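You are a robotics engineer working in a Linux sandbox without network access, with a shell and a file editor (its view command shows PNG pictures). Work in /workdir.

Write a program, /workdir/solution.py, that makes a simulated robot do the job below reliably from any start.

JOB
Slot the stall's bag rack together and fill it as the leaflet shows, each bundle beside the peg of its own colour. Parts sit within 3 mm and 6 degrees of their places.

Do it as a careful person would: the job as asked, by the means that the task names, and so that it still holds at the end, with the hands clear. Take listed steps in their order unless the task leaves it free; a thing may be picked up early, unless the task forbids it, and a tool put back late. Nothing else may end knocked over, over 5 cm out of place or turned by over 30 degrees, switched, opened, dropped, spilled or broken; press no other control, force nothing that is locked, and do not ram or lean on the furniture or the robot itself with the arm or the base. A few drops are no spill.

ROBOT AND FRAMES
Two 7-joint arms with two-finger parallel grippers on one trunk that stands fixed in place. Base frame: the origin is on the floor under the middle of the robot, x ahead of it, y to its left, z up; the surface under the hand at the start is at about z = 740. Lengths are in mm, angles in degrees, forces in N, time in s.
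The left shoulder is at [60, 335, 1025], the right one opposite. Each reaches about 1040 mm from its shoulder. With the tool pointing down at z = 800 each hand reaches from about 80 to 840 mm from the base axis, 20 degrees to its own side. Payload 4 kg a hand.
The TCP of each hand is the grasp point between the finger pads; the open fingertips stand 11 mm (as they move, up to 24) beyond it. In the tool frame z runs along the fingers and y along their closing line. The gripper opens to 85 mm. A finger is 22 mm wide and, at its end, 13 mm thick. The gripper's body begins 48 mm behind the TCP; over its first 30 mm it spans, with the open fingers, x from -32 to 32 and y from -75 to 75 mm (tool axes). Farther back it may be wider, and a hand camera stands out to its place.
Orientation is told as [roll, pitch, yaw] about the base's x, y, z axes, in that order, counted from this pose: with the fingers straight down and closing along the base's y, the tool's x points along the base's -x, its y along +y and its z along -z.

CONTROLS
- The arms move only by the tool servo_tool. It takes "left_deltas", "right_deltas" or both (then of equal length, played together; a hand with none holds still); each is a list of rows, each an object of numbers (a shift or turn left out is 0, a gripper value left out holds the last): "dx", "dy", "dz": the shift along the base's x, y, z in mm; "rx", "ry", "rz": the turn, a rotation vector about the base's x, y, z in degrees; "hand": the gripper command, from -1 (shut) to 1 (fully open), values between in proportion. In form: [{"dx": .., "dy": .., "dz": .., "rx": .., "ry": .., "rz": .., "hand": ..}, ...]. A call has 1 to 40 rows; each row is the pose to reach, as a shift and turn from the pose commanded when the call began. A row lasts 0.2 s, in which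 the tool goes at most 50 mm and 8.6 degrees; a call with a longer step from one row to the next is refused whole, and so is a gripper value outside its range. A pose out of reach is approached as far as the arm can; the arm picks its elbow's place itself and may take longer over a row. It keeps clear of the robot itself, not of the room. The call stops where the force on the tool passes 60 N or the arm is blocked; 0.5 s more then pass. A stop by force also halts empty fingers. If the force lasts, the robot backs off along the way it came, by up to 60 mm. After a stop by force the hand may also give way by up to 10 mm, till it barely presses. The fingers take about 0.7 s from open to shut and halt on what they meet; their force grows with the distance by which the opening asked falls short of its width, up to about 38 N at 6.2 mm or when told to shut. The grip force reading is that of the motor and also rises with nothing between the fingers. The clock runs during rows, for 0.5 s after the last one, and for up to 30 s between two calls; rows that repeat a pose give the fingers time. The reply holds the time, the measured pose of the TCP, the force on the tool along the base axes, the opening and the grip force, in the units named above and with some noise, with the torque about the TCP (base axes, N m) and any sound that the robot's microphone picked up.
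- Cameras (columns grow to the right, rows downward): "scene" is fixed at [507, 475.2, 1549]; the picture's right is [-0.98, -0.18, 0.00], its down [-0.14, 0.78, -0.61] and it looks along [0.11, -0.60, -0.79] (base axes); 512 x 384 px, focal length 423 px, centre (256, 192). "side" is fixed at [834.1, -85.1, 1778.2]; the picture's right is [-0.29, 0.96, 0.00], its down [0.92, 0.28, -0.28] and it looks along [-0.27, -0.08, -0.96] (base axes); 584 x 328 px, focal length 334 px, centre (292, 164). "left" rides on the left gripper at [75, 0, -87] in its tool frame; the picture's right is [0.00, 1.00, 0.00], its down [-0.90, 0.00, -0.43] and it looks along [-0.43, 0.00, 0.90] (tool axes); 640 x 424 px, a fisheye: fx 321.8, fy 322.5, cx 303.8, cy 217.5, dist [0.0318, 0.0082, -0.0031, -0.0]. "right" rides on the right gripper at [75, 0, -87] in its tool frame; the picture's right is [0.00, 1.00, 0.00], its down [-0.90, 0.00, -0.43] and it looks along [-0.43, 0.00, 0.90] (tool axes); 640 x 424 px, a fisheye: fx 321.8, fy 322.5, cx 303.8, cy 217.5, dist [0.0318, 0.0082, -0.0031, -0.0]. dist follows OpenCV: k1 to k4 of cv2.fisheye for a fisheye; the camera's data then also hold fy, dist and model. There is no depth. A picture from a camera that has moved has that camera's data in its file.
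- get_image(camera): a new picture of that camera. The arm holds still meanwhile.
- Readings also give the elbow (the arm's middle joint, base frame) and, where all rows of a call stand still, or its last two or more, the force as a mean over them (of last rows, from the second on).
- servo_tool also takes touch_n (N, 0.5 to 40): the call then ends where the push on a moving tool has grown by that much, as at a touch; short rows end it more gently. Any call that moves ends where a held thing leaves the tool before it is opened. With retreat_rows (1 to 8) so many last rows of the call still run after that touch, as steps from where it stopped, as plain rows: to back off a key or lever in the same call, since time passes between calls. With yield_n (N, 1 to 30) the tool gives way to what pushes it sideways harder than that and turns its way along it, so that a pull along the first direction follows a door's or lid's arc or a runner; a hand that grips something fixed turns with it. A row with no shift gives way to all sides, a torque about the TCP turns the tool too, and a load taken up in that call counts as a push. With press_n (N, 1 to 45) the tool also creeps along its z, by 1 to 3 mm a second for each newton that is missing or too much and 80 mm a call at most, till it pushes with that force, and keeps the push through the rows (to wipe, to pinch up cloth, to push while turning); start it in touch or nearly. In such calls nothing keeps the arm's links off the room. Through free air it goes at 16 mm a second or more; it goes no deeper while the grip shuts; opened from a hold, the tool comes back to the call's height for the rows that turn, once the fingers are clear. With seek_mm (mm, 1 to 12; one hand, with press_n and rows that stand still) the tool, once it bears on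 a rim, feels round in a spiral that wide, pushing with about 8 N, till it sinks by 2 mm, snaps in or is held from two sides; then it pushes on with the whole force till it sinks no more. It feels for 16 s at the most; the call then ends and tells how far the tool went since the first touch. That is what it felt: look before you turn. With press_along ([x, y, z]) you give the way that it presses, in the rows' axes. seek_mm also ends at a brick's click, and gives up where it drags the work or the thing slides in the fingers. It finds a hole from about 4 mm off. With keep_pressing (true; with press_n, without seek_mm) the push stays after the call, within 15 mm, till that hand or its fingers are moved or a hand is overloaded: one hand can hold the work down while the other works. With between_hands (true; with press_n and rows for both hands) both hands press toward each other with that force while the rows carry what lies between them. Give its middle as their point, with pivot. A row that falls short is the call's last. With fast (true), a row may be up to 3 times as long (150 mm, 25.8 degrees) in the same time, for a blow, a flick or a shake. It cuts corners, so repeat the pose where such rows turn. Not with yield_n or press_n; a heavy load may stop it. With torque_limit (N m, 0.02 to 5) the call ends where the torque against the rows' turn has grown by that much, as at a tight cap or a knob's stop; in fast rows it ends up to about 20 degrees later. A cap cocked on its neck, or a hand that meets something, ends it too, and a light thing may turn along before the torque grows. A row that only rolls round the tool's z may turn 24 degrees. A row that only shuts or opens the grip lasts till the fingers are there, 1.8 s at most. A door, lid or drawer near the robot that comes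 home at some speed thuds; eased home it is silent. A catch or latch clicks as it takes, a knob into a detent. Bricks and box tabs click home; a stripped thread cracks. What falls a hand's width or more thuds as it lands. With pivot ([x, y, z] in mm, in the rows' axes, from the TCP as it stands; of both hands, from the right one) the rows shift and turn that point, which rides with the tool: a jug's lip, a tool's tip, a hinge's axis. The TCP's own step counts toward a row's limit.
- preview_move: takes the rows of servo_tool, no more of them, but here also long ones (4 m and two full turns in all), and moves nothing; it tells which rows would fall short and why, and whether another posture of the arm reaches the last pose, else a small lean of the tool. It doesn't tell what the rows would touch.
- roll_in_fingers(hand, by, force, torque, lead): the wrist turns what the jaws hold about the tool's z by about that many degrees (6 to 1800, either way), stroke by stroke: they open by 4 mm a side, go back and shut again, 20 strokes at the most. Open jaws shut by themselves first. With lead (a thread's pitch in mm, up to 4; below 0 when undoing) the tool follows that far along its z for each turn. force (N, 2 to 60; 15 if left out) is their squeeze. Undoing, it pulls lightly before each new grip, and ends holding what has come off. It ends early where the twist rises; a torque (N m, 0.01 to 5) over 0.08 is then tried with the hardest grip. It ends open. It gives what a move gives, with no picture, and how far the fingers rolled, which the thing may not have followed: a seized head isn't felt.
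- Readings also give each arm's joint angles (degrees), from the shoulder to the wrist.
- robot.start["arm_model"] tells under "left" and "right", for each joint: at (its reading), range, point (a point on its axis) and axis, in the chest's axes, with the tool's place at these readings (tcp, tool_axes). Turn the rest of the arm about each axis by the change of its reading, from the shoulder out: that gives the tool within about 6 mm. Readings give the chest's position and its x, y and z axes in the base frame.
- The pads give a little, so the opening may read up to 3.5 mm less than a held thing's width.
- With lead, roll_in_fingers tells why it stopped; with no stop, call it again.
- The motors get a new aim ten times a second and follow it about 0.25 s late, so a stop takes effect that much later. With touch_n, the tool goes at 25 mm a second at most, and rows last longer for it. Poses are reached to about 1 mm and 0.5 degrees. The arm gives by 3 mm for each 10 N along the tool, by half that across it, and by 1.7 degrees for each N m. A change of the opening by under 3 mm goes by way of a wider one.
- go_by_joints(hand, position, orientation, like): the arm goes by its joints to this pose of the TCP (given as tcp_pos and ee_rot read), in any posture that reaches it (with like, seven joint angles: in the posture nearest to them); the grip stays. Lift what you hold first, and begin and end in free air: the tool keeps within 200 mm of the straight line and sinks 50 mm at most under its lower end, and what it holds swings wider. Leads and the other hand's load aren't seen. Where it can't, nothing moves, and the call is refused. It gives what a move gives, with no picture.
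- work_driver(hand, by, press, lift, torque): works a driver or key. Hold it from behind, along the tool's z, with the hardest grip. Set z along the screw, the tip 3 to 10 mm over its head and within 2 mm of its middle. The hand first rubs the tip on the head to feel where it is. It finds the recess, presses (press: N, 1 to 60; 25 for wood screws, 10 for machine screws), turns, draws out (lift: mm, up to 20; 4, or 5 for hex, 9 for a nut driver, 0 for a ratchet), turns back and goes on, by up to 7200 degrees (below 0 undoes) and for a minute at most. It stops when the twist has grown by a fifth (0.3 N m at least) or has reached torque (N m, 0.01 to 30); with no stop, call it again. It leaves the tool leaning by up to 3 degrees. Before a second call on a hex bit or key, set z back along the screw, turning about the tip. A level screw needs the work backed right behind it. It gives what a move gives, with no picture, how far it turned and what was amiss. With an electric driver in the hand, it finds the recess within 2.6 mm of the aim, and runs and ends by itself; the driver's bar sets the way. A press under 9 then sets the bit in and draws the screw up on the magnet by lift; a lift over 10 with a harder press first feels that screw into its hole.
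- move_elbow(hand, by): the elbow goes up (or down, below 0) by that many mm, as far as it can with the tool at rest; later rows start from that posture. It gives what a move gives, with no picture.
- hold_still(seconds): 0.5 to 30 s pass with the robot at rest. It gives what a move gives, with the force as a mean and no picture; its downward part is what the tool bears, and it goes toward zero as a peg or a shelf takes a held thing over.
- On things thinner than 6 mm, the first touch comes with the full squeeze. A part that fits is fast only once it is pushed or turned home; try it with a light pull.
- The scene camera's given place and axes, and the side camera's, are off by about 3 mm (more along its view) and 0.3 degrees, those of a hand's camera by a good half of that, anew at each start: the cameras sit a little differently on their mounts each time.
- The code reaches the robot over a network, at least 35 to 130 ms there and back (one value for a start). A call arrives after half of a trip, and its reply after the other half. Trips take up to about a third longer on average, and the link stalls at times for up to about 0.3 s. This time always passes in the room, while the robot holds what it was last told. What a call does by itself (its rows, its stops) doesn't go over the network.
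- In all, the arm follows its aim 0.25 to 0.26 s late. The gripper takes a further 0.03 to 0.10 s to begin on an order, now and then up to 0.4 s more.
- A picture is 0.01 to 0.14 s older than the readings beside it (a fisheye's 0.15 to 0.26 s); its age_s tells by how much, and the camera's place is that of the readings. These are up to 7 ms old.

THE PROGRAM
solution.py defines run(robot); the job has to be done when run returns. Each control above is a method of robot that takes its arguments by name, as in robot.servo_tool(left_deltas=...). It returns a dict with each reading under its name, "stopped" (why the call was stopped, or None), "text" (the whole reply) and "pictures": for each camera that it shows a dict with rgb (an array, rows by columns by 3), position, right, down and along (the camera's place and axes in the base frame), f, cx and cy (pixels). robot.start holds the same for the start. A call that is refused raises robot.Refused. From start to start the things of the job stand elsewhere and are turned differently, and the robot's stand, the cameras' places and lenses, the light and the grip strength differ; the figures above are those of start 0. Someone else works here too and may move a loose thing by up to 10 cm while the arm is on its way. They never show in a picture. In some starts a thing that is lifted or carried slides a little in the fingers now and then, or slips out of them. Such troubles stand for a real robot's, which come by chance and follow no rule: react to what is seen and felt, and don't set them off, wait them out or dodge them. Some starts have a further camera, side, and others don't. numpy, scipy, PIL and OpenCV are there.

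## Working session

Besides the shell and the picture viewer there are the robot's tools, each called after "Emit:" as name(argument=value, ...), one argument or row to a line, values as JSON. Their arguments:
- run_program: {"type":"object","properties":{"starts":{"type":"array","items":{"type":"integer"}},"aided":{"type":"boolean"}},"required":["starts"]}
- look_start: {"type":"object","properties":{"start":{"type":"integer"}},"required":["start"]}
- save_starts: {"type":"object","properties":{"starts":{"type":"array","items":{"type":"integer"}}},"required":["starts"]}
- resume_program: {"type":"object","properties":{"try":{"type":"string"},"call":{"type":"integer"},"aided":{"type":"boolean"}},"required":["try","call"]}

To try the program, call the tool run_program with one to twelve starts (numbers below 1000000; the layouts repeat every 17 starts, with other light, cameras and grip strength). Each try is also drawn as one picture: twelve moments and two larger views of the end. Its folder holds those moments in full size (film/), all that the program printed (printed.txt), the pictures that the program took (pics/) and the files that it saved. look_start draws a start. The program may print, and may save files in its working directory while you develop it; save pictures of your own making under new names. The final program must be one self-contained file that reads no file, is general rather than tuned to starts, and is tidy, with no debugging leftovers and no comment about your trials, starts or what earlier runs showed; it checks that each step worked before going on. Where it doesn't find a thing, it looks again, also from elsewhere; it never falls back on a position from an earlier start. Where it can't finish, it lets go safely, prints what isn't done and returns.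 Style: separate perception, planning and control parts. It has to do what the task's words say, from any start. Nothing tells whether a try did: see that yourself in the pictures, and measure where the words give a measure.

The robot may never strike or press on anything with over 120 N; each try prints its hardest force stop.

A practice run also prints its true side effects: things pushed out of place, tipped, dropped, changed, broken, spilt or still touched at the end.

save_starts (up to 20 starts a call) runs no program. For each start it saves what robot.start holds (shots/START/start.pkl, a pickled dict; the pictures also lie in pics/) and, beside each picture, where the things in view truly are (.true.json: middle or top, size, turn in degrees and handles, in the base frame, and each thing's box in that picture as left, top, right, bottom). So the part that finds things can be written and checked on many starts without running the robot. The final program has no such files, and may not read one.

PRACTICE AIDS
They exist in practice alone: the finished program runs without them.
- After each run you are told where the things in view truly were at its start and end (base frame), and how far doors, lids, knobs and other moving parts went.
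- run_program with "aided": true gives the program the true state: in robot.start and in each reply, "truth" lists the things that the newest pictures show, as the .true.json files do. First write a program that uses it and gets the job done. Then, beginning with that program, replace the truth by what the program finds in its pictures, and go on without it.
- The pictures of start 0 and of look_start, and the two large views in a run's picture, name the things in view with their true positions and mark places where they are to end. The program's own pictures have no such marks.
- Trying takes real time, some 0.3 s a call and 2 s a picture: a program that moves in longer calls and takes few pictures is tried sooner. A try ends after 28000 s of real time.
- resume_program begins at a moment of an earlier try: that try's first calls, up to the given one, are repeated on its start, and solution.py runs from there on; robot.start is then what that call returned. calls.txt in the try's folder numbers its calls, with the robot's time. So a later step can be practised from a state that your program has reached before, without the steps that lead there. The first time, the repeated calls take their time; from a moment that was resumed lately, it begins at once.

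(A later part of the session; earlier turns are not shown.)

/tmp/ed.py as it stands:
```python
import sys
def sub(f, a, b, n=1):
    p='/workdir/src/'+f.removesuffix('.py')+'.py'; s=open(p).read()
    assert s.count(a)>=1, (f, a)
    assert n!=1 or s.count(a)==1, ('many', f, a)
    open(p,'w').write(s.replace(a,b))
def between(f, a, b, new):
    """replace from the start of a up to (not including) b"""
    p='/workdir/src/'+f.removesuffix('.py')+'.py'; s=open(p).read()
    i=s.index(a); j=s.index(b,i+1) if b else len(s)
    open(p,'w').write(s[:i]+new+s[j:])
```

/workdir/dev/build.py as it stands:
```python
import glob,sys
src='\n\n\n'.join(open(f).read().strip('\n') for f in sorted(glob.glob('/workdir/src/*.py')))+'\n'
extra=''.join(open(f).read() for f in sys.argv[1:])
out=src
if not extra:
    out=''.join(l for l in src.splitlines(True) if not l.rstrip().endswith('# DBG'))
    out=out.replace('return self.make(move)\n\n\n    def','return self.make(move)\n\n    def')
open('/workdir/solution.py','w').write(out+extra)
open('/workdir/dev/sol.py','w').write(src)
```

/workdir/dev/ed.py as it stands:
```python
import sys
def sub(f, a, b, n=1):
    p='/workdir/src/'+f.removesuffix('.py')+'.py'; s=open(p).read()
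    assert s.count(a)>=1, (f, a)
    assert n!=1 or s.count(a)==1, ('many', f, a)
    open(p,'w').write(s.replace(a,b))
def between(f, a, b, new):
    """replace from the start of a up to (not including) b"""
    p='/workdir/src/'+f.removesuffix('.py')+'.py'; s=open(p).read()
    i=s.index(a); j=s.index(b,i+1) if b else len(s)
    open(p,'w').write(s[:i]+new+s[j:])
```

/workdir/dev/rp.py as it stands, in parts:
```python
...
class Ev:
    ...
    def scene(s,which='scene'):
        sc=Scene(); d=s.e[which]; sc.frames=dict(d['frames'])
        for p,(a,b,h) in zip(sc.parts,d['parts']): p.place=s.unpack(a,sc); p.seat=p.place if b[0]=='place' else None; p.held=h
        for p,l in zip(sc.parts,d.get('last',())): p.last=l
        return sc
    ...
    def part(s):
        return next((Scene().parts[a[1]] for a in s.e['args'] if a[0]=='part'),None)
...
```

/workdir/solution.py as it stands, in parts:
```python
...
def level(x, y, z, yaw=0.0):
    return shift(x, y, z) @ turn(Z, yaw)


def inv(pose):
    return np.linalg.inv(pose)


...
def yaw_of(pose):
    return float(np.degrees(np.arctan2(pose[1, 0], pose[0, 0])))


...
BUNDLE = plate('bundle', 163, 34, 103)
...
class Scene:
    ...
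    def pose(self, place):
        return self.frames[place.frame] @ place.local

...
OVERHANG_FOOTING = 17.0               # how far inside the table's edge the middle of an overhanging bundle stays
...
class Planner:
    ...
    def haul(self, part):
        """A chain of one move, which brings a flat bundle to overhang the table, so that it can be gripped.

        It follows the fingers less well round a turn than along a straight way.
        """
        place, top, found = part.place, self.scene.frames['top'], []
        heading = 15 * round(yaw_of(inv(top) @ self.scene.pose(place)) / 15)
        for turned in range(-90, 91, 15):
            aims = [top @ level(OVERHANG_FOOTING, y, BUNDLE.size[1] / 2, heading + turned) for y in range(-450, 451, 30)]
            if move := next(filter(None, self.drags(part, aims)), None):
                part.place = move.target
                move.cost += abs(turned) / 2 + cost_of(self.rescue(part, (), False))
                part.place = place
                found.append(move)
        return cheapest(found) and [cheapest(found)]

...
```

Emit:
run_program(
  starts=[165,171,183,185],
  aided=true,
)

```text
start 165: the program ran to its end; ended at 1055 s after 332 calls; force stops 0; side effects: none; picture: runs/029_start165/film.png
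truly, at the start (base frame, mm): rack base middle [427.0, -83.0, 751.0], turned -88.0 degrees; cross wall middle [310.0, 175.0, 778.0], turned -90.0 degrees; cross wall middle [350.0, 175.0, 778.0], turned -90.0 degrees; cross wall middle [390.0, 175.0, 778.0], turned -90.0 degrees; cross wall middle [430.0, 175.0, 778.0], turned -90.0 degrees; cross wall middle [470.0, 175.0, 778.0], turned -90.0 degrees; slotted side middle [510.0, 175.0, 780.0], turned -90.0 degrees; slotted side middle [550.0, 175.0, 780.0], turned -90.0 degrees; stall sign middle [592.0, 175.0, 781.0], turned -90.0 degrees; sign post middle [521.0, -270.0, 816.0], turned -90.0 degrees; sign post middle [573.0, -270.0, 816.0], turned -90.0 degrees; orange bag bundle middle [481.0, -439.0, 791.0], turned -73.0 degrees; orange marker peg middle [365.0, -270.0, 763.0], turned -90.0 degrees; purple bag bundle middle [333.0, -451.0, 791.0], turned 83.0 degrees; purple marker peg middle [459.0, -232.0, 749.0], turned 4.0 degrees; green bag bundle middle [665.0, -367.0, 791.0], turned 13.0 degrees
truly, at the end (base frame, mm): rack base middle [427.0, -83.0, 751.0], turned -88.0 degrees; cross wall middle [310.0, 175.0, 778.0], turned -90.0 degrees; cross wall middle [350.0, 175.0, 778.0], turned -90.0 degrees; cross wall middle [390.0, 175.0, 778.0], turned -90.0 degrees; cross wall middle [430.0, 175.0, 778.0], turned -90.0 degrees; cross wall middle [470.0, 175.0, 778.0], turned -90.0 degrees; slotted side middle [510.0, 175.0, 780.0], turned -90.0 degrees; slotted side middle [550.0, 175.0, 780.0], turned -90.0 degrees; stall sign middle [592.0, 175.0, 781.0], turned -90.0 degrees; sign post middle [521.0, -270.0, 816.0], turned -90.0 degrees; sign post middle [573.0, -270.0, 816.0], turned -90.0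 degrees; orange bag bundle middle [286.0, -502.0, 757.0], turned -92.0 degrees; orange marker peg middle [365.0, -270.0, 763.0], turned -90.0 degrees; purple bag bundle middle [446.0, -67.0, 813.0], turned -88.0 degrees; purple marker peg middle [459.0, -232.0, 749.0], turned 4.0 degrees; green bag bundle middle [665.0, -367.0, 791.0], turned 13.0 degrees
cand 2 orange bundle [ 410. -461.  757.] 107 2 True
Setback: knocked over for the test
FOUND orange bundle (array([ 415., -459.,  758.]), -73, array([0.  , 1.  , 0.01]), 'table', True, 0)
Setback: the orange bundle had to be slid along
FOUND orange bundle (array([ 304., -479.,  758.]), -89, array([ 0.  , -1.  , -0.01]), 'table', True, 0)
Setback: the orange bundle had to be slid along
FOUND orange bundle (array([ 297., -479.,  758.]), -88, array([0.  , 1.  , 0.01]), 'table', True, 0)
Setback: the orange bundle had to be slid along
FOUND orange bundle (array([ 285., -502.,  758.]), -92, array([0.  , 1.  , 0.01]), 'table', True, 0)
Setback: the orange bundle had to be slid along
FOUND orange bundle (array([ 285., -502.,  758.]), -92, array([-0.  , -1.  , -0.02]), 'table', True, 0)
Setback: the orange bundle had to be slid along
Not done; not in the rack: side, side, wall, wall, wall, wall, wall, red peg, green peg, purple peg, orange peg, post, post, sign, red bundle, green bundle, purple bundle, orange bundle.
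CRASH "solution.py", line 2991, in work
    self.survey([] if self.surveys else self.first_look())
    ~~~~~~~~~~~^^^^^^^^^^^^^^^^^^^^^^^^^^^^^^^^^^^^^^^^^^^
  File "solution.py", line 2625, in survey
    shots = self.tour(self.left, centre, self.LEFT_STOPS) + self.tour(self.right, centre, self.RIGHT_STOPS)
                                                            ~~~~~~~~~^^^^^^^^^^^^^^^^^^^^^^^^^^^^^^^^^^^^^^
  File "solution.py", line 2605, in tour
    shots.append(hand.look())
                 ~~~~~~~~~^^
  File "solution.py", line 2441, in look
    return self.shot_of(self.robot.get_image(camera=self.side)['pictures'][self.side])
                        ~~~~~~~~~~~~~~~~~~~~^^^^^^^^^^^^^^^^^^
  File "solution.py", line 3071, in call
    if len(s.log) > CAP[0]: CAP[0] += 40; raise RuntimeError('STOP')
                                          ^^^^^^^^^^^^^^^^^^^^^^^^^^
RuntimeError: STOP

real 1136 cpu 533 calls 333

start 171: the program ran to its end; ended at 634 s after 211 calls; force stops 0; side effects: none; picture: runs/029_start171/film.png
truly, at the start (base frame, mm): rack base middle [610.0, 58.0, 751.0], turned -90.0 degrees; cross wall middle [460.0, 325.0, 778.0], turned -90.0 degrees; cross wall middle [500.0, 325.0, 778.0], turned -90.0 degrees; cross wall middle [540.0, 325.0, 778.0], turned -90.0 degrees; cross wall middle [580.0, 325.0, 778.0], turned -90.0 degrees; cross wall middle [620.0, 314.0, 778.0], turned -90.0 degrees; slotted side middle [660.0, 325.0, 780.0], turned -90.0 degrees; slotted side middle [700.0, 325.0, 780.0], turned -90.0 degrees; stall sign middle [742.0, 325.0, 781.0], turned -90.0 degrees; sign post middle [671.0, -120.0, 816.0], turned -90.0 degrees; sign post middle [723.0, -120.0, 816.0], turned -90.0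 degrees; orange bag bundle middle [629.0, -330.0, 791.0], turned -96.0 degrees; orange marker peg middle [500.0, -161.0, 749.0], turned -144.0 degrees; purple bag bundle middle [473.0, -255.0, 791.0], turned -90.0 degrees; purple marker peg middle [641.0, -197.0, 757.0], turned 123.0 degrees; green bag bundle middle [805.0, -259.0, 791.0], turned -133.0 degrees
truly, at the end (base frame, mm): rack base middle [610.0, 58.0, 751.0], turned -90.0 degrees; cross wall middle [460.0, 325.0, 778.0], turned -90.0 degrees; cross wall middle [500.0, 325.0, 778.0], turned -90.0 degrees; cross wall middle [540.0, 325.0, 778.0], turned -90.0 degrees; cross wall middle [580.0, 325.0, 778.0], turned -90.0 degrees; cross wall middle [620.0, 314.0, 778.0], turned -90.0 degrees; slotted side middle [660.0, 325.0, 780.0], turned -90.0 degrees; slotted side middle [700.0, 325.0, 780.0], turned -90.0 degrees; stall sign middle [742.0, 325.0, 781.0], turned -90.0 degrees; sign post middle [671.0, -120.0, 816.0], turned -90.0 degrees; sign post middle [723.0, -120.0, 816.0], turned -90.0 degrees; orange bag bundle middle [629.0, -330.0, 791.0], turned -96.0 degrees; orange marker peg middle [500.0, -161.0, 749.0], turned -144.0 degrees; purple bag bundle middle [627.0, 72.0, 813.0], turned 90.0 degrees; purple marker peg middle [641.0, -197.0, 757.0], turned 123.0 degrees; green bag bundle middle [805.0, -259.0, 791.0], turned -133.0 degrees
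cand 2 orange bundle [ 554. -324.  757.] 84 2 False
cand 1 red bundle [ 475. -278.  757.] 81 2 True
Setback: knocked over for the test
FOUND red bundle (array([ 481., -278.,  757.]), 81, array([ 0., -1.,  0.]), 'table', True, 34)
Setback: the red bundle had to be slid along
FOUND red bundle (array([ 453., -333.,  758.]), -116, array([ 0.01, -1.  , -0.01]), 'table', True, 0)
Setback: the red bundle had to be slid along
FOUND red bundle (array([ 433., -337.,  758.]), 58, array([-0.01, -1.  ,  0.  ]), 'table', True, 34)
Not done; not in the rack: side, side, wall, wall, wall, wall, wall, red peg, green peg, purple peg, orange peg, post, post, sign, red bundle, green bundle, purple bundle, orange bundle.
CRASH Traceback (most recent call last):
  File "solution.py", line 3086, in run
    _run(rec)
    ~~~~^^^^^
  File "solution.py", line 3018, in run
    job.work()
    ~~~~~~~~^^
  File "solution.py", line 2995, in work
    self.step(troubles)
    ~~~~~~~~~^^^^^^^^^^
  File "solution.py", line 2976, in step
    move = self.planner.next_move()
  File "solution.py", line 3131, in next_move
    if not b.place.awry: raise RuntimeError('STANDING')
                         ^^^^^^^^^^^^^^^^^^^^^^^^^^^^^^
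RuntimeError: STANDING

real 791 cpu 373 calls 212

start 183: the program ran to its end; ended at 990 s after 307 calls; force stops 0; side effects: none; picture: runs/029_start183/film.png
truly, at the start (base frame, mm): rack base middle [543.0, -54.0, 751.0], turned 90.0 degrees; cross wall middle [360.0, 225.0, 778.0], turned -90.0 degrees; cross wall middle [400.0, 225.0, 778.0], turned -90.0 degrees; cross wall middle [440.0, 225.0, 778.0], turned -90.0 degrees; cross wall middle [480.0, 222.0, 778.0], turned -89.0 degrees; cross wall middle [520.0, 225.0, 778.0], turned -90.0 degrees; slotted side middle [560.0, 225.0, 780.0], turned -90.0 degrees; slotted side middle [600.0, 225.0, 780.0], turned -90.0 degrees; stall sign middle [642.0, 225.0, 781.0], turned -90.0 degrees; sign post middle [571.0, -220.0, 816.0], turned -90.0 degrees; sign post middle [623.0, -220.0, 816.0], turned -90.0 degrees; orange bag bundle middle [513.0, -357.0, 791.0], turned -91.0 degrees; orange marker peg middle [415.0, -220.0, 763.0], turned -90.0 degrees; purple bag bundle middle [388.0, -381.0, 791.0], turned -94.0 degrees; purple marker peg middle [519.0, -220.0, 763.0], turned -90.0 degrees; green bag bundle middle [750.0, -295.0, 791.0], turned 174.0 degrees
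truly, at the end (base frame, mm): rack base middle [543.0, -54.0, 751.0], turned 90.0 degrees; cross wall middle [360.0, 225.0, 778.0], turned -90.0 degrees; cross wall middle [400.0, 225.0, 778.0], turned -90.0 degrees; cross wall middle [440.0, 225.0, 778.0], turned -90.0 degrees; cross wall middle [480.0, 222.0, 778.0], turned -89.0 degrees; cross wall middle [520.0, 225.0, 778.0], turned -90.0 degrees; slotted side middle [560.0, 225.0, 780.0], turned -90.0 degrees; slotted side middle [600.0, 225.0, 780.0], turned -90.0 degrees; stall sign middle [642.0, 225.0, 781.0], turned -90.0 degrees; sign post middle [571.0, -220.0, 816.0], turned -90.0 degrees; sign post middle [623.0, -220.0, 816.0], turned -90.0 degrees; orange bag bundle middle [327.0, -377.0, 757.0], turned -116.0 degrees; orange marker peg middle [415.0, -220.0, 763.0], turned -90.0 degrees; purple bag bundle middle [527.0, -69.0, 813.0], turned 90.0 degrees; purple marker peg middle [519.0, -220.0, 763.0], turned -90.0 degrees; green bag bundle middle [750.0, -295.0, 791.0], turned 174.0 degrees
cand 2 orange bundle [ 438. -355.  757.] 89 2 True
Setback: knocked over for the test
FOUND orange bundle (array([ 444., -356.,  758.]), -91, array([-0.01,  1.  ,  0.  ]), 'table', True, 0)
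Setback: the orange bundle had to be slid along
FOUND orange bundle (array([ 343., -375.,  757.]), -110, array([ 0.  , -1.  , -0.01]), 'table', True, 0)
Setback: the orange bundle had to be slid along
FOUND orange bundle (array([ 330., -376.,  758.]), -115, array([0.  , 1.  , 0.01]), 'table', True, 0)
Setback: the orange bundle had to be slid along
FOUND orange bundle (array([ 327., -376.,  758.]), -116, array([ 0.  , -1.  , -0.02]), 'table', True, 0)
Setback: the orange bundle had to be slid along
FOUND orange bundle (array([ 326., -377.,  758.]), -116, array([ 0.01, -1.  , -0.01]), 'table', True, 0)
Setback: the right hand fell short
Setback: the right hand fell short
Setback: the right hand fell short
Not done; not in the rack: side, side, wall, wall, wall, wall, wall, red peg, green peg, purple peg, orange peg, post, post, sign, red bundle, green bundle, purple bundle, orange bundle.
real 1119 cpu 546 calls 308

start 185: the program ran to its end; ended at 175 s after 53 calls; force stops 0; side effects: none; picture: runs/029_start185/film.png
truly, at the start (base frame, mm): rack base middle [638.0, 8.0, 751.0], turned -90.0 degrees; cross wall middle [510.0, 275.0, 778.0], turned -90.0 degrees; cross wall middle [550.0, 275.0, 778.0], turned -90.0 degrees; cross wall middle [588.0, 270.0, 778.0], turned -90.0 degrees; cross wall middle [630.0, 275.0, 778.0], turned -90.0 degrees; cross wall middle [670.0, 275.0, 778.0], turned -90.0 degrees; slotted side middle [710.0, 275.0, 780.0], turned -90.0 degrees; slotted side middle [750.0, 275.0, 780.0], turned -90.0 degrees; stall sign middle [792.0, 275.0, 781.0], turned -90.0 degrees; sign post middle [721.0, -170.0, 816.0], turned -90.0 degrees; sign post middle [773.0, -170.0, 816.0], turned -90.0 degrees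; orange bag bundle middle [686.0, -316.0, 791.0], turned -107.0 degrees; orange marker peg middle [565.0, -170.0, 763.0], turned -90.0 degrees; purple bag bundle middle [508.0, -322.0, 791.0], turned 77.0 degrees; purple marker peg middle [669.0, -170.0, 763.0], turned -90.0 degrees; green bag bundle middle [829.0, -316.0, 791.0], turned 76.0 degrees
truly, at the end (base frame, mm): rack base middle [638.0, 8.0, 751.0], turned -90.0 degrees; cross wall middle [510.0, 275.0, 778.0], turned -90.0 degrees; cross wall middle [550.0, 275.0, 778.0], turned -90.0 degrees; cross wall middle [588.0, 270.0, 778.0], turned -90.0 degrees; cross wall middle [630.0, 275.0, 778.0], turned -90.0 degrees; cross wall middle [670.0, 275.0, 778.0], turned -90.0 degrees; slotted side middle [710.0, 275.0, 780.0], turned -90.0 degrees; slotted side middle [750.0, 275.0, 780.0], turned -90.0 degrees; stall sign middle [792.0, 275.0, 781.0], turned -90.0 degrees; sign post middle [721.0, -170.0, 816.0], turned -90.0 degrees; sign post middle [773.0, -170.0, 816.0], turned -90.0 degrees; orange bag bundle middle [686.0, -316.0, 791.0], turned -107.0 degrees; orange marker peg middle [565.0, -170.0, 763.0], turned -90.0 degrees; purple bag bundle middle [502.0, -380.0, 791.0], turned 77.0 degrees; purple marker peg middle [669.0, -170.0, 763.0], turned -90.0 degrees; green bag bundle middle [829.0, -316.0, 791.0], turned 76.0 degrees
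cand 2 orange bundle [ 615. -293.  757.] 73 2 False
cand 1 red bundle [ 523. -318.  757.] 93 2 True
Setback: the purple bundle is not where it was
Not done; not in the rack: side, side, wall, wall, wall, wall, wall, red peg, green peg, purple peg, orange peg, post, post, sign, red bundle, green bundle, purple bundle, orange bundle.
CRASH Traceback (most recent call last):
  File "solution.py", line 3086, in run
    _run(rec)
    ~~~~^^^^^
  File "solution.py", line 3018, in run
    job.work()
    ~~~~~~~~^^
  File "solution.py", line 2995, in work
    self.step(troubles)
    ~~~~~~~~~^^^^^^^^^^
  File "solution.py", line 2976, in step
    move = self.planner.next_move()
  File "solution.py", line 3131, in next_move
    if not b.place.awry: raise RuntimeError('STANDING')
                         ^^^^^^^^^^^^^^^^^^^^^^^^^^^^^^
RuntimeError: STANDING

real 238 cpu 104 calls 54
```

```bash
cd /workdir; for s in 165 183 171; do echo == $s; grep -E "MOVE|hauled|FOUND|servo|Setback|sounded|width" runs/029_start$s/dbg.txt | sed -n '/knocked/,$p' | cut -c1-210; done
```

```text
== 165
[76] Setback: knocked over for the test
[113] FOUND orange bundle (array([ 415., -459.,  758.]), -73, array([0.  , 1.  , 0.01]), 'table', True, 0)
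[113] MOVE orange bundle right   ('table', [265.0, -450.0, 757.0], None) pad [ 0. 14.  1.] [-0.  -1.   0.3] 100 t 280.8
[117]    servo right [-1.7  0.6 -9.6 -0.  -0.  -0.2] [ 0.3 -0.7  1.4] stopped in row 8 (right hand): the force on the tool changed by as much as was asked; the 
[118]    hauled [ 268. -449.  756.] -150 [ 1.3 -1.1 -0.9  1.7  0.6 -0.9] [ 3.9  2.1 18.9]
[119]    servo right [ 0.3  2.9  7.1 -1.5 -0.6  1. ] [ 0.3 -0.5 -0.2] 
[119] Setback: the orange bundle had to be slid along
[161] FOUND orange bundle (array([ 304., -479.,  758.]), -89, array([ 0.  , -1.  , -0.01]), 'table', True, 0)
[161] MOVE orange bundle right   ('table', [265.0, -510.0, 757.0], None) pad [  0. -14.  -1.] [-0.   1.  -0.2] 78 t 449.4
[165]    servo right [-1.1 -0.4 -9.2 -0.   0.3  0.2] [-0.3  0.1  0.6] stopped in row 8 (right hand): the force on the tool changed by as much as was asked; the 
[166]    hauled [ 269. -513.  756.] -30 [ 0.6  3.9 -0.1 -1.1  1.   0.6] [ 2.4 -1.5 18.7]
[167]    servo right [ 0.4 -4.7  7.4  1.8 -0.5 -0.8] [0.  0.2 0.2] 
[167] Setback: the orange bundle had to be slid along
[208] FOUND orange bundle (array([ 297., -479.,  758.]), -88, array([0.  , 1.  , 0.01]), 'table', True, 0)
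[208] MOVE orange bundle right   ('table', [265.0, -485.0, 757.0], None) pad [ 0. 14.  1.] [-0.  -1.   0.2] 90 t 612.7
[212]    servo right [-3.4 -1.  -9.2  0.1  0.2  0.2] [-0.6  0.3  1. ] stopped in row 8 (right hand): the force on the tool changed by as much as was asked; the 
[213]    servo right [-0.9 -3.2  3.8  1.7 -0.3 -1.8] [ 1.5  7.1 20.4] 
[213]    hauled [ 269. -484.  755.] -179 [-1.6 -3.2  1.1  2.1 -0.1 -1.7] [ 1.5  7.1 20.4]
[214]    servo right [ 5.7  3.4  6.  -1.4  0.1  1.4] [ 0.1 -0.3 -1.2] 
[214] Setback: the orange bundle had to be slid along
[256] FOUND orange bundle (array([ 285., -502.,  758.]), -92, array([0.  , 1.  , 0.01]), 'table', True, 0)
[256] MOVE orange bundle right   ('table', [265.0, -505.0, 757.0], None) pad [ 0. 14.  1.] [-0.  -1.   0.2] 89 t 782.9
[260]    servo right [-2.  -1.1 -9.5  0.1 -0.1 -0.2] [0.6 0.1 0.1] stopped in row 8 (right hand): the force on the tool changed by as much as was asked; the 
[261]    servo right [ 0.5 -0.8  5.3  0.7  0.6 -0.5] [ 1.4  1.9 19.1] 
[261]    hauled [ 266. -504.  753.] -180 [-0.2 -0.9  2.5  1.3  0.6 -0.8] [ 1.4  1.9 19.1]
[262]    servo right [17.8  2.7 64.5 -0.3 -0.3  0.4] [-0.5 -0.9  3.9] stopped in row 4 (right hand): the held thing left the tool; the commanded pose is now the
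[262] Setback: the orange bundle had to be slid along
[305] FOUND orange bundle (array([ 285., -502.,  758.]), -92, array([-0.  , -1.  , -0.02]), 'table', True, 0)
[305] MOVE orange bundle right   ('table', [265.0, -505.0, 757.0], None) pad [ -0. -14.  -1.] [ 0.   1.  -0.2] 89 t 952.5
[309]    servo right [-3.3 -0.8 -8.2 -0.1  0.1  0. ] [-0.3  0.1 -0.3] stopped in row 9 (right hand): the force on the tool changed by as much as was asked; the 
[310]    servo right [ 4.7 -4.1  6.3  0.2  0.3 -0.6] [ 2.2  0.2 19.1] 
[310]    hauled [ 268. -509.  751.] -180 [ 4.  -4.1  3.8  0.5  0.1 -0.7] [ 2.2  0.2 19.1]
[311]    servo right [-1.3  3.7  7.9 -0.  -0.5  0.7] [-0.4 -0.2  0. ] 
[311] Setback: the orange bundle had to be slid along
== 183
[74] Setback: knocked over for the test
[111] FOUND orange bundle (array([ 444., -356.,  758.]), -91, array([-0.01,  1.  ,  0.  ]), 'table', True, 0)
[111] MOVE orange bundle right   ('table', [315.0, -360.0, 757.0], None) pad [-0. 14.  1.] [ 0.  -1.   0.3] 76 t 276.9
[115]    servo right [-1.9 -0.4 -8.9 -0.   0.2 -0.1] [-0.2  0.   0.9] stopped in row 8 (right hand): the force on the tool changed by as much as was asked; the 
[116]    hauled [ 316. -361.  757.] -149 [ 0.5 -0.2 -1.2  0.5  0.9 -1. ] [ 2.   0.8 19.6]
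[117]    servo right [ 1.6  2.5  5.9 -0.6 -0.3  1. ] [ 0.1 -0.4  0.3] 
[117] Setback: the orange bundle had to be slid along
[157] FOUND orange bundle (array([ 343., -375.,  757.]), -110, array([ 0.  , -1.  , -0.01]), 'table', True, 0)
[157] MOVE orange bundle right   ('table', [315.0, -365.0, 757.0], None) pad [  0. -14.  -1.] [-0.   1.  -0.2] 64 t 435.4
[161]    servo right [ -2.1   0.5 -10.4   0.    0.   -0.1] [-0.8 -0.5  1.8] stopped in row 8 (right hand): the force on the tool changed by as much as was asked; the 
[162]    servo right [ 5.3 -4.6  1.4  0.3  1.  -0.8] [ 6.6 -0.7 20. ] 
[162]    hauled [ 323. -366.  755.] -149 [ 4.5 -4.6 -1.7  0.7  1.3 -1. ] [ 6.6 -0.7 20. ]
[163]    servo right [-3.2  4.4  8.2 -0.6 -0.9  0.9] [ 1.1 -0.7 -0.9] 
[163] Setback: the orange bundle had to be slid along
[204] FOUND orange bundle (array([ 330., -376.,  758.]), -115, array([0.  , 1.  , 0.01]), 'table', True, 0)
[204] MOVE orange bundle right   ('table', [315.0, -365.0, 757.0], None) pad [ 0. 14.  1.] [-0.  -1.   0.2] 56 t 601.5
[208]    servo right [-1.8 -1.5 -9.4  0.1  0.1  0.2] [-0.2  0.8  0.7] stopped in row 9 (right hand): the force on the tool changed by as much as was asked; the 
[209]    hauled [ 317. -365.  756.] -149 [ 0.5 -2.7 -1.1  0.4  1.1 -1.4] [ 4.5  3.5 20.9]
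[210]    servo right [ 1.4  5.2  5.9 -0.6 -0.7  1.6] [-0.3 -0.1 -0.2] 
[210] Setback: the orange bundle had to be slid along
[252] FOUND orange bundle (array([ 327., -376.,  758.]), -116, array([ 0.  , -1.  , -0.02]), 'table', True, 0)
[252] MOVE orange bundle right   ('table', [315.0, -365.0, 757.0], None) pad [  0. -14.  -1.] [-0.   1.  -0.2] 56 t 768.0
[256]    servo right [-3.4 -0.9 -9.8  0.1 -0.2  0.2] [ 0.5 -0.5  0.7] stopped in row 8 (right hand): the force on the tool changed by as much as was asked; the 
[257]    hauled [ 318. -367.  756.] -149 [ 1.6 -2.6 -1.6  0.6  0.9 -1.1] [ 3.8  3.4 18.8]
[258]    servo right [ 1.4  2.2  7.8 -0.8 -0.6  1.3] [-0.3  0.2 -0.5] 
[258] Setback: the orange bundle had to be slid along
[300] FOUND orange bundle (array([ 326., -377.,  758.]), -116, array([ 0.01, -1.  , -0.01]), 'table', True, 0)
[300] MOVE orange bundle right pick  None pad [ 72.  -0. -38.] [-0.9 -0.  -0.4] 27 t 934.9
[301]    servo right [ 3.6  5.5 -6.   0.8 -0.8  0. ] [ 0.9  1.3 -1. ] stopped in row 21 (right hand): the arm was blocked (hand on something outside); the comma
[301] Setback: the right hand fell short
[301] MOVE orange bundle right pick  None pad [ 72.  -0. -38.] [-0.9 -0.  -0.4] 31 t 970.0
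[302]    servo right [ 2.5  4.4 -6.9  0.9 -0.9  0. ] [-0.2  0.  -0.2] stopped in row 3 (right hand): the arm was blocked (hand on something outside); the comman
[302] Setback: the right hand fell short
[302] MOVE orange bundle right pick  None pad [ 72.  -0. -38.] [-0.9 -0.  -0.4] 35 t 972.4
[303]    servo right [ 2.8  3.8 -6.2  1.  -0.8  0. ] [-0.2 -0.6  0.1] 
[303] Setback: the right hand fell short
[305]    servo right [-2.4 -5.6  8.1 -1.5  0.9 -0.1] [ 0.7  0.4 -0.6] 
== 171
[50] Setback: knocked over for the test
[87] FOUND red bundle (array([ 481., -278.,  757.]), 81, array([ 0., -1.,  0.]), 'table', True, 34)
[87] MOVE red bundle right   ('table', [416.0, -335.0, 757.0], None) pad [  0. -14.   0.] [-0.  1. -0.] 96 t 224.5
[91]    servo right [ 0.7 -2.4 -6.7  0.3 -0.2  0. ] [-0.9 -0.5  1.5] stopped in row 9 (right hand): the force on the tool changed by as much as was asked; the 
[92]    hauled [ 418. -335.  757.] 16 [ 0.9 -4.4  1.6  1.1  0.2 -0.5] [ 0.9  0.4 21.3]
[93]    servo right [ 0.3  2.3 69.5 -0.  -0.1  0.4] [ 0.1 -0.1  0.2] stopped in row 3 (right hand): the held thing left the tool; the commanded pose is now the
[93] Setback: the red bundle had to be slid along
[131] FOUND red bundle (array([ 453., -333.,  758.]), -116, array([ 0.01, -1.  , -0.01]), 'table', True, 0)
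[131] MOVE red bundle right   ('table', [415.0, -345.0, 757.0], None) pad [  0. -14.  -0.] [-0.  1.  0.] 51 t 369.2
[135]    servo right [ 0.8  0.1 -8.1  0.   0.   0.1] [0.  0.7 0.4] stopped in row 9 (right hand): the force on the tool changed by as much as was asked; the 
[136]    servo right [ 2.3 -6.8  1.7  1.   0.1 -1.1] [ 5.7  1.  20.8] 
[136]    hauled [ 423. -343.  756.] -149 [ 2.3 -6.8  1.   1.7  0.4 -0.9] [ 5.7  1.  20.8]
[137]    servo right [-3.2  7.7 10.2 -0.6 -0.1  1.1] [1.2 0.8 0.4] 
[137] Setback: the red bundle had to be slid along
[174] FOUND red bundle (array([ 433., -337.,  758.]), 58, array([-0.01, -1.  ,  0.  ]), 'table', True, 34)
[174] MOVE red bundle right pick  None pad [-62.   0.  38.] [ 0.9 -0.   0.4] 17 t 513.5
[179]    sounded [ 0.2  1.8  3.9 -0.   0.1 -0. ] 0.8
[181]    width 33.9
[186] MOVE red bundle left pick offer ('table', [600.0, 520.0, 792.0], (0.0, np.float64(0.0))) pad [-0.  0. 32.] [ 0.  0. -1.] 25 t 571.5
[205]    servo left [  0.2   0.8 -12.4   0.1  -0.2  -0.1] [ 0.9 -0.1  2. ] stopped in row 9 (left hand): the force on the tool changed by as much as was asked; the c
```

```bash
cd /workdir; cp -r src dev/src_bak14; python3 dev/build.py; awk 'length>120 {print FILENAME": "FNR": "length}' solution.py; python3 /tmp/un.py; grep -n -i "DBG\|debug\|truth\|open(\|start [0-9]" solution.py | head -20; python3 -m pyflakes solution.py 2>&1 | head; wc -l solution.py; sed -n 1,20p solution.py
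```

```text
solution.py: 2091: 121
933:    def open(self, points):
940:        return (self.shot.edge_strength(pixels, normals) - 0.35) * self.open(points)
2501:    def open(self, width):
2505:        self.open(0.0)
2742:        hand.open(move.pick.opening)
2773:            hand.open(move.pick.opening)
2777:        giver.open(giver.width + 14)
2850:        hand.open(option.opening)
2865:        hand.open(min(hand.width + 20, 85))
2916:        hand.open(85.0)
python3.13: No module named pyflakes
2991 solution.py
"""Assemble the stall's bag rack as its leaflet shows, and fill it.

The leaflet's steps: two slotted sides into the base's grooves, five cross walls onto them, four pegs into
the base, two posts, the sign into the posts, and each bundle beside the peg of its colour.

Lengths are in mm and angles in degrees; a pose is a 4 x 4 matrix in the robot's base frame.
"""
import contextlib
import copy
import itertools
from dataclasses import dataclass
from functools import cache, cached_property, lru_cache

import cv2
import numpy as np
from scipy import ndimage
from scipy.spatial.transform import Rotation


# ======================================================================================================
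```

```bash
cd /workdir/dev; python3 - <<'E'
from ed import *
sub('55_plan',"""        place, top, found = part.place, self.scene.frames['top'], []
        heading = 15 * round(yaw_of(inv(top) @ self.scene.pose(place)) / 15)
        for turned in range(-90, 91, 15):
            aims = [top @ level(OVERHANG_FOOTING, y, BUNDLE.size[1] / 2, heading + turned) for y in range(-450, 451, 30)]
""","""        place, top, found = part.place, self.scene.frames['top'], []
        yaw = 15 * round(yaw_of(inv(top) @ self.scene.pose(place)) / 15)
        for turned in range(-90, 91, 15):
            aims = [top @ level(OVERHANG_FOOTING, y, BUNDLE.size[1] / 2, yaw + turned) for y in range(-450, 451, 30)]
""")
E
cd ..; python3 dev/build.py; awk 'length>120 {print FILENAME": "FNR": "length}' solution.py; grep -n -i -E "trial|practice|earlier run|showed|tuned|start[s ]|seed|layout|TODO|hack" solution.py | grep -E '#|"""' | head -20; grep -n "print(" solution.py; grep -n -E "^# [A-Za-z]" solution.py | head -40; python3 -c "
import sys; sys.path.insert(0,'/workdir'); import solution; print('ok')"; rm -rf __pycache__
```

```text
1573:        """Tool poses on the way from start to goal, turning the way round that the last joint allows."""
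1587:    """Poses on the straight way from start to goal."""
2970:                print('Setback:', setback)
2983:        print(f'Not done; not in the rack: {", ".join(left)}.' if left else 'Done: the rack is built and filled.')
21:# Geometry
176:# The kit and the gripper
277:# Paints, by hue, least saturation and how far brightness makes up for saturation (see tones_of).
305:# The rack's frame lies on the base's top face, midway between the grooves: x toward the pegs, y toward the sign.
312:# The bar in which the pegs and posts are kept; its frame lies on its top face with x toward the posts.
317:# The plates' stand; its frame lies on the table, with x along the plates.
323:# The leaflet's board; its frame lies midway on its foot, with z up the board and x out of its back.
327:# The table's top; its frame lies on its near edge, with x pointing inward.
330:# The edges of the open finger pads in the tool frame, by which a hand's camera is located on its mount.
377:# Perception: pictures and model fitting
1087:# What is known about the table
1507:# Planning: reach and paths
1671:# Planning: grasps and moves
1824:# Grasps for parts that have fallen, or that the usual ones do not reach.
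1834:# Poses in mid-air, above the rack, among which one is sought where both hands can hold a part.
2363:# Control
2509:# The job
ok
```

```bash
cd /workdir; cat dev/wrap.py; cat dev/build.py; ls runs | sed 's/.*_start//' | sort -n | uniq | tr '\n' ' '; ls shots | sort -n | tr '\n' ' '
```

```text
import pickle, traceback, time
np.set_printoptions(precision=2, suppress=True, linewidth=200)
_run = run
EVENTS = []; CAP = [1150]
def _pack(v, scene):
    if isinstance(v, Shot): return ('shot', v._i, v.pose, v.robot_boxes.poses, v.robot_boxes.halves)
    if isinstance(v, Part): return ('part', scene.parts.index(v))
    if isinstance(v, Boxes): return ('boxes', v.poses, v.halves)
    if isinstance(v, Place): return ('place', dict(v.__dict__))
    if isinstance(v, Match): return ('match', dict(v.__dict__))
    if isinstance(v, Shape): return ('shape', v.name)
    if isinstance(v, list): return ('list', [_pack(x, scene) for x in v])
    return ('raw', copy.deepcopy(v))
def _snap(scene):
    return dict(frames=dict(scene.frames), parts=[(_pack(p.place, scene), _pack(p.seat, scene), p.held) for p in scene.parts], last=[p.last for p in scene.parts])
def _spy(index):
    init = Shot.__init__
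    def shot_init(self, picture, *a, **k):
        init(self, picture, *a, **k); self._i = picture.get('_i')
    Shot.__init__ = shot_init
    depth = [0]
    for name, f in list(vars(Observer).items()):
        if callable(f) and not name.startswith('_'):
            def g(self, *a, _f=f, _n=name, **k):
                e = None
                if depth[0] == 0:
                    e = dict(i=index(), name=_n, args=[_pack(x, self.scene) for x in a], kw={n: _pack(x, self.scene) for n, x in k.items()}, scene=_snap(self.scene))
                    EVENTS.append(e)
                depth[0] += 1
                try: r = _f(self, *a, **k)
                finally: depth[0] -= 1
                if e: e['after'] = _snap(self.scene)
                return r
            setattr(Observer, name, g)
class Recorder:
    def __init__(s, robot):
        s._r = robot; s.start = robot.start; s.Refused = robot.Refused; s.log = []; s.n = 0; s.f = open('log00.pkl', 'wb'); s._add(('start', {}, s._slim(robot.start)))
    def _add(s, e):
        pickle.dump(e, s.f); s.f.flush(); s.log.append(None)
        if s.f.tell() > 30e6: s.n += 1; s.f = open('log%02d.pkl' % s.n, 'wb')
    def _slim(s, rep):
        for k, p in (rep.get('pictures') or {}).items(): p['_i'] = (len(s.log), k)
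        rep = dict(rep)
        if rep.get('pictures'):
            rep['pictures'] = {k: dict(p, rgb=cv2.imencode('.png', np.asarray(p['rgb'], np.uint8), [cv2.IMWRITE_PNG_COMPRESSION, 1])[1]) for k, p in rep['pictures'].items()}
        return rep
    def __getattr__(s, name):
        def call(**kw):
            if len(s.log) > CAP[0]: CAP[0] += 40; raise RuntimeError('STOP')
            rep = getattr(s._r, name)(**kw)
            s._add((name, kw, s._slim(rep)))
            return rep
        return call
def run(robot):
    import builtins
    rec = Recorder(robot); out = open('dbg.txt', 'w')
    _spy(lambda: len(rec.log) - 1)
    def pr(*a, **k):
        builtins.print('[%d]' % (len(rec.log) - 1), *a, file=out, flush=True)
        if not str(a[0]).startswith(('  ', 'MOVE', 'missing')): builtins.print(*a)
    globals()['print'] = pr
    t0 = time.time()
    try:
        _run(rec)
    except Exception:
        pr('CRASH', traceback.format_exc()[-900:])
    finally:
        pr('real', round(time.time() - t0), 'cpu', round(time.process_time()), 'calls', len(rec.log))
        pickle.dump(EVENTS, open('events.pkl', 'wb'))
import glob,sys
src='\n\n\n'.join(open(f).read().strip('\n') for f in sorted(glob.glob('/workdir/src/*.py')))+'\n'
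extra=''.join(open(f).read() for f in sys.argv[1:])
out=src
if not extra:
    out=''.join(l for l in src.splitlines(True) if not l.rstrip().endswith('# DBG'))
    out=out.replace('return self.make(move)\n\n\n    def','return self.make(move)\n\n    def')
open('/workdir/solution.py','w').write(out+extra)
open('/workdir/dev/sol.py','w').write(src)
0 1 2 3 4 5 6 7 8 9 10 11 12 13 14 15 16 18 19 21 23 24 25 26 27 28 31 32 33 34 36 37 38 39 40 44 47 51 53 54 56 57 59 60 64 66 68 70 73 76 78 80 86 89 91 92 95 97 101 106 109 112 114 115 116 118 119 120 121 122 123 124 125 127 128 130 131 132 134 136 140 143 146 149 150 151 152 153 157 160 163 165 167 169 171 173 176 179 181 183 185 0 1 2 3 4 5 6 7 8 9 10 11 12 13 14 15 16 
```

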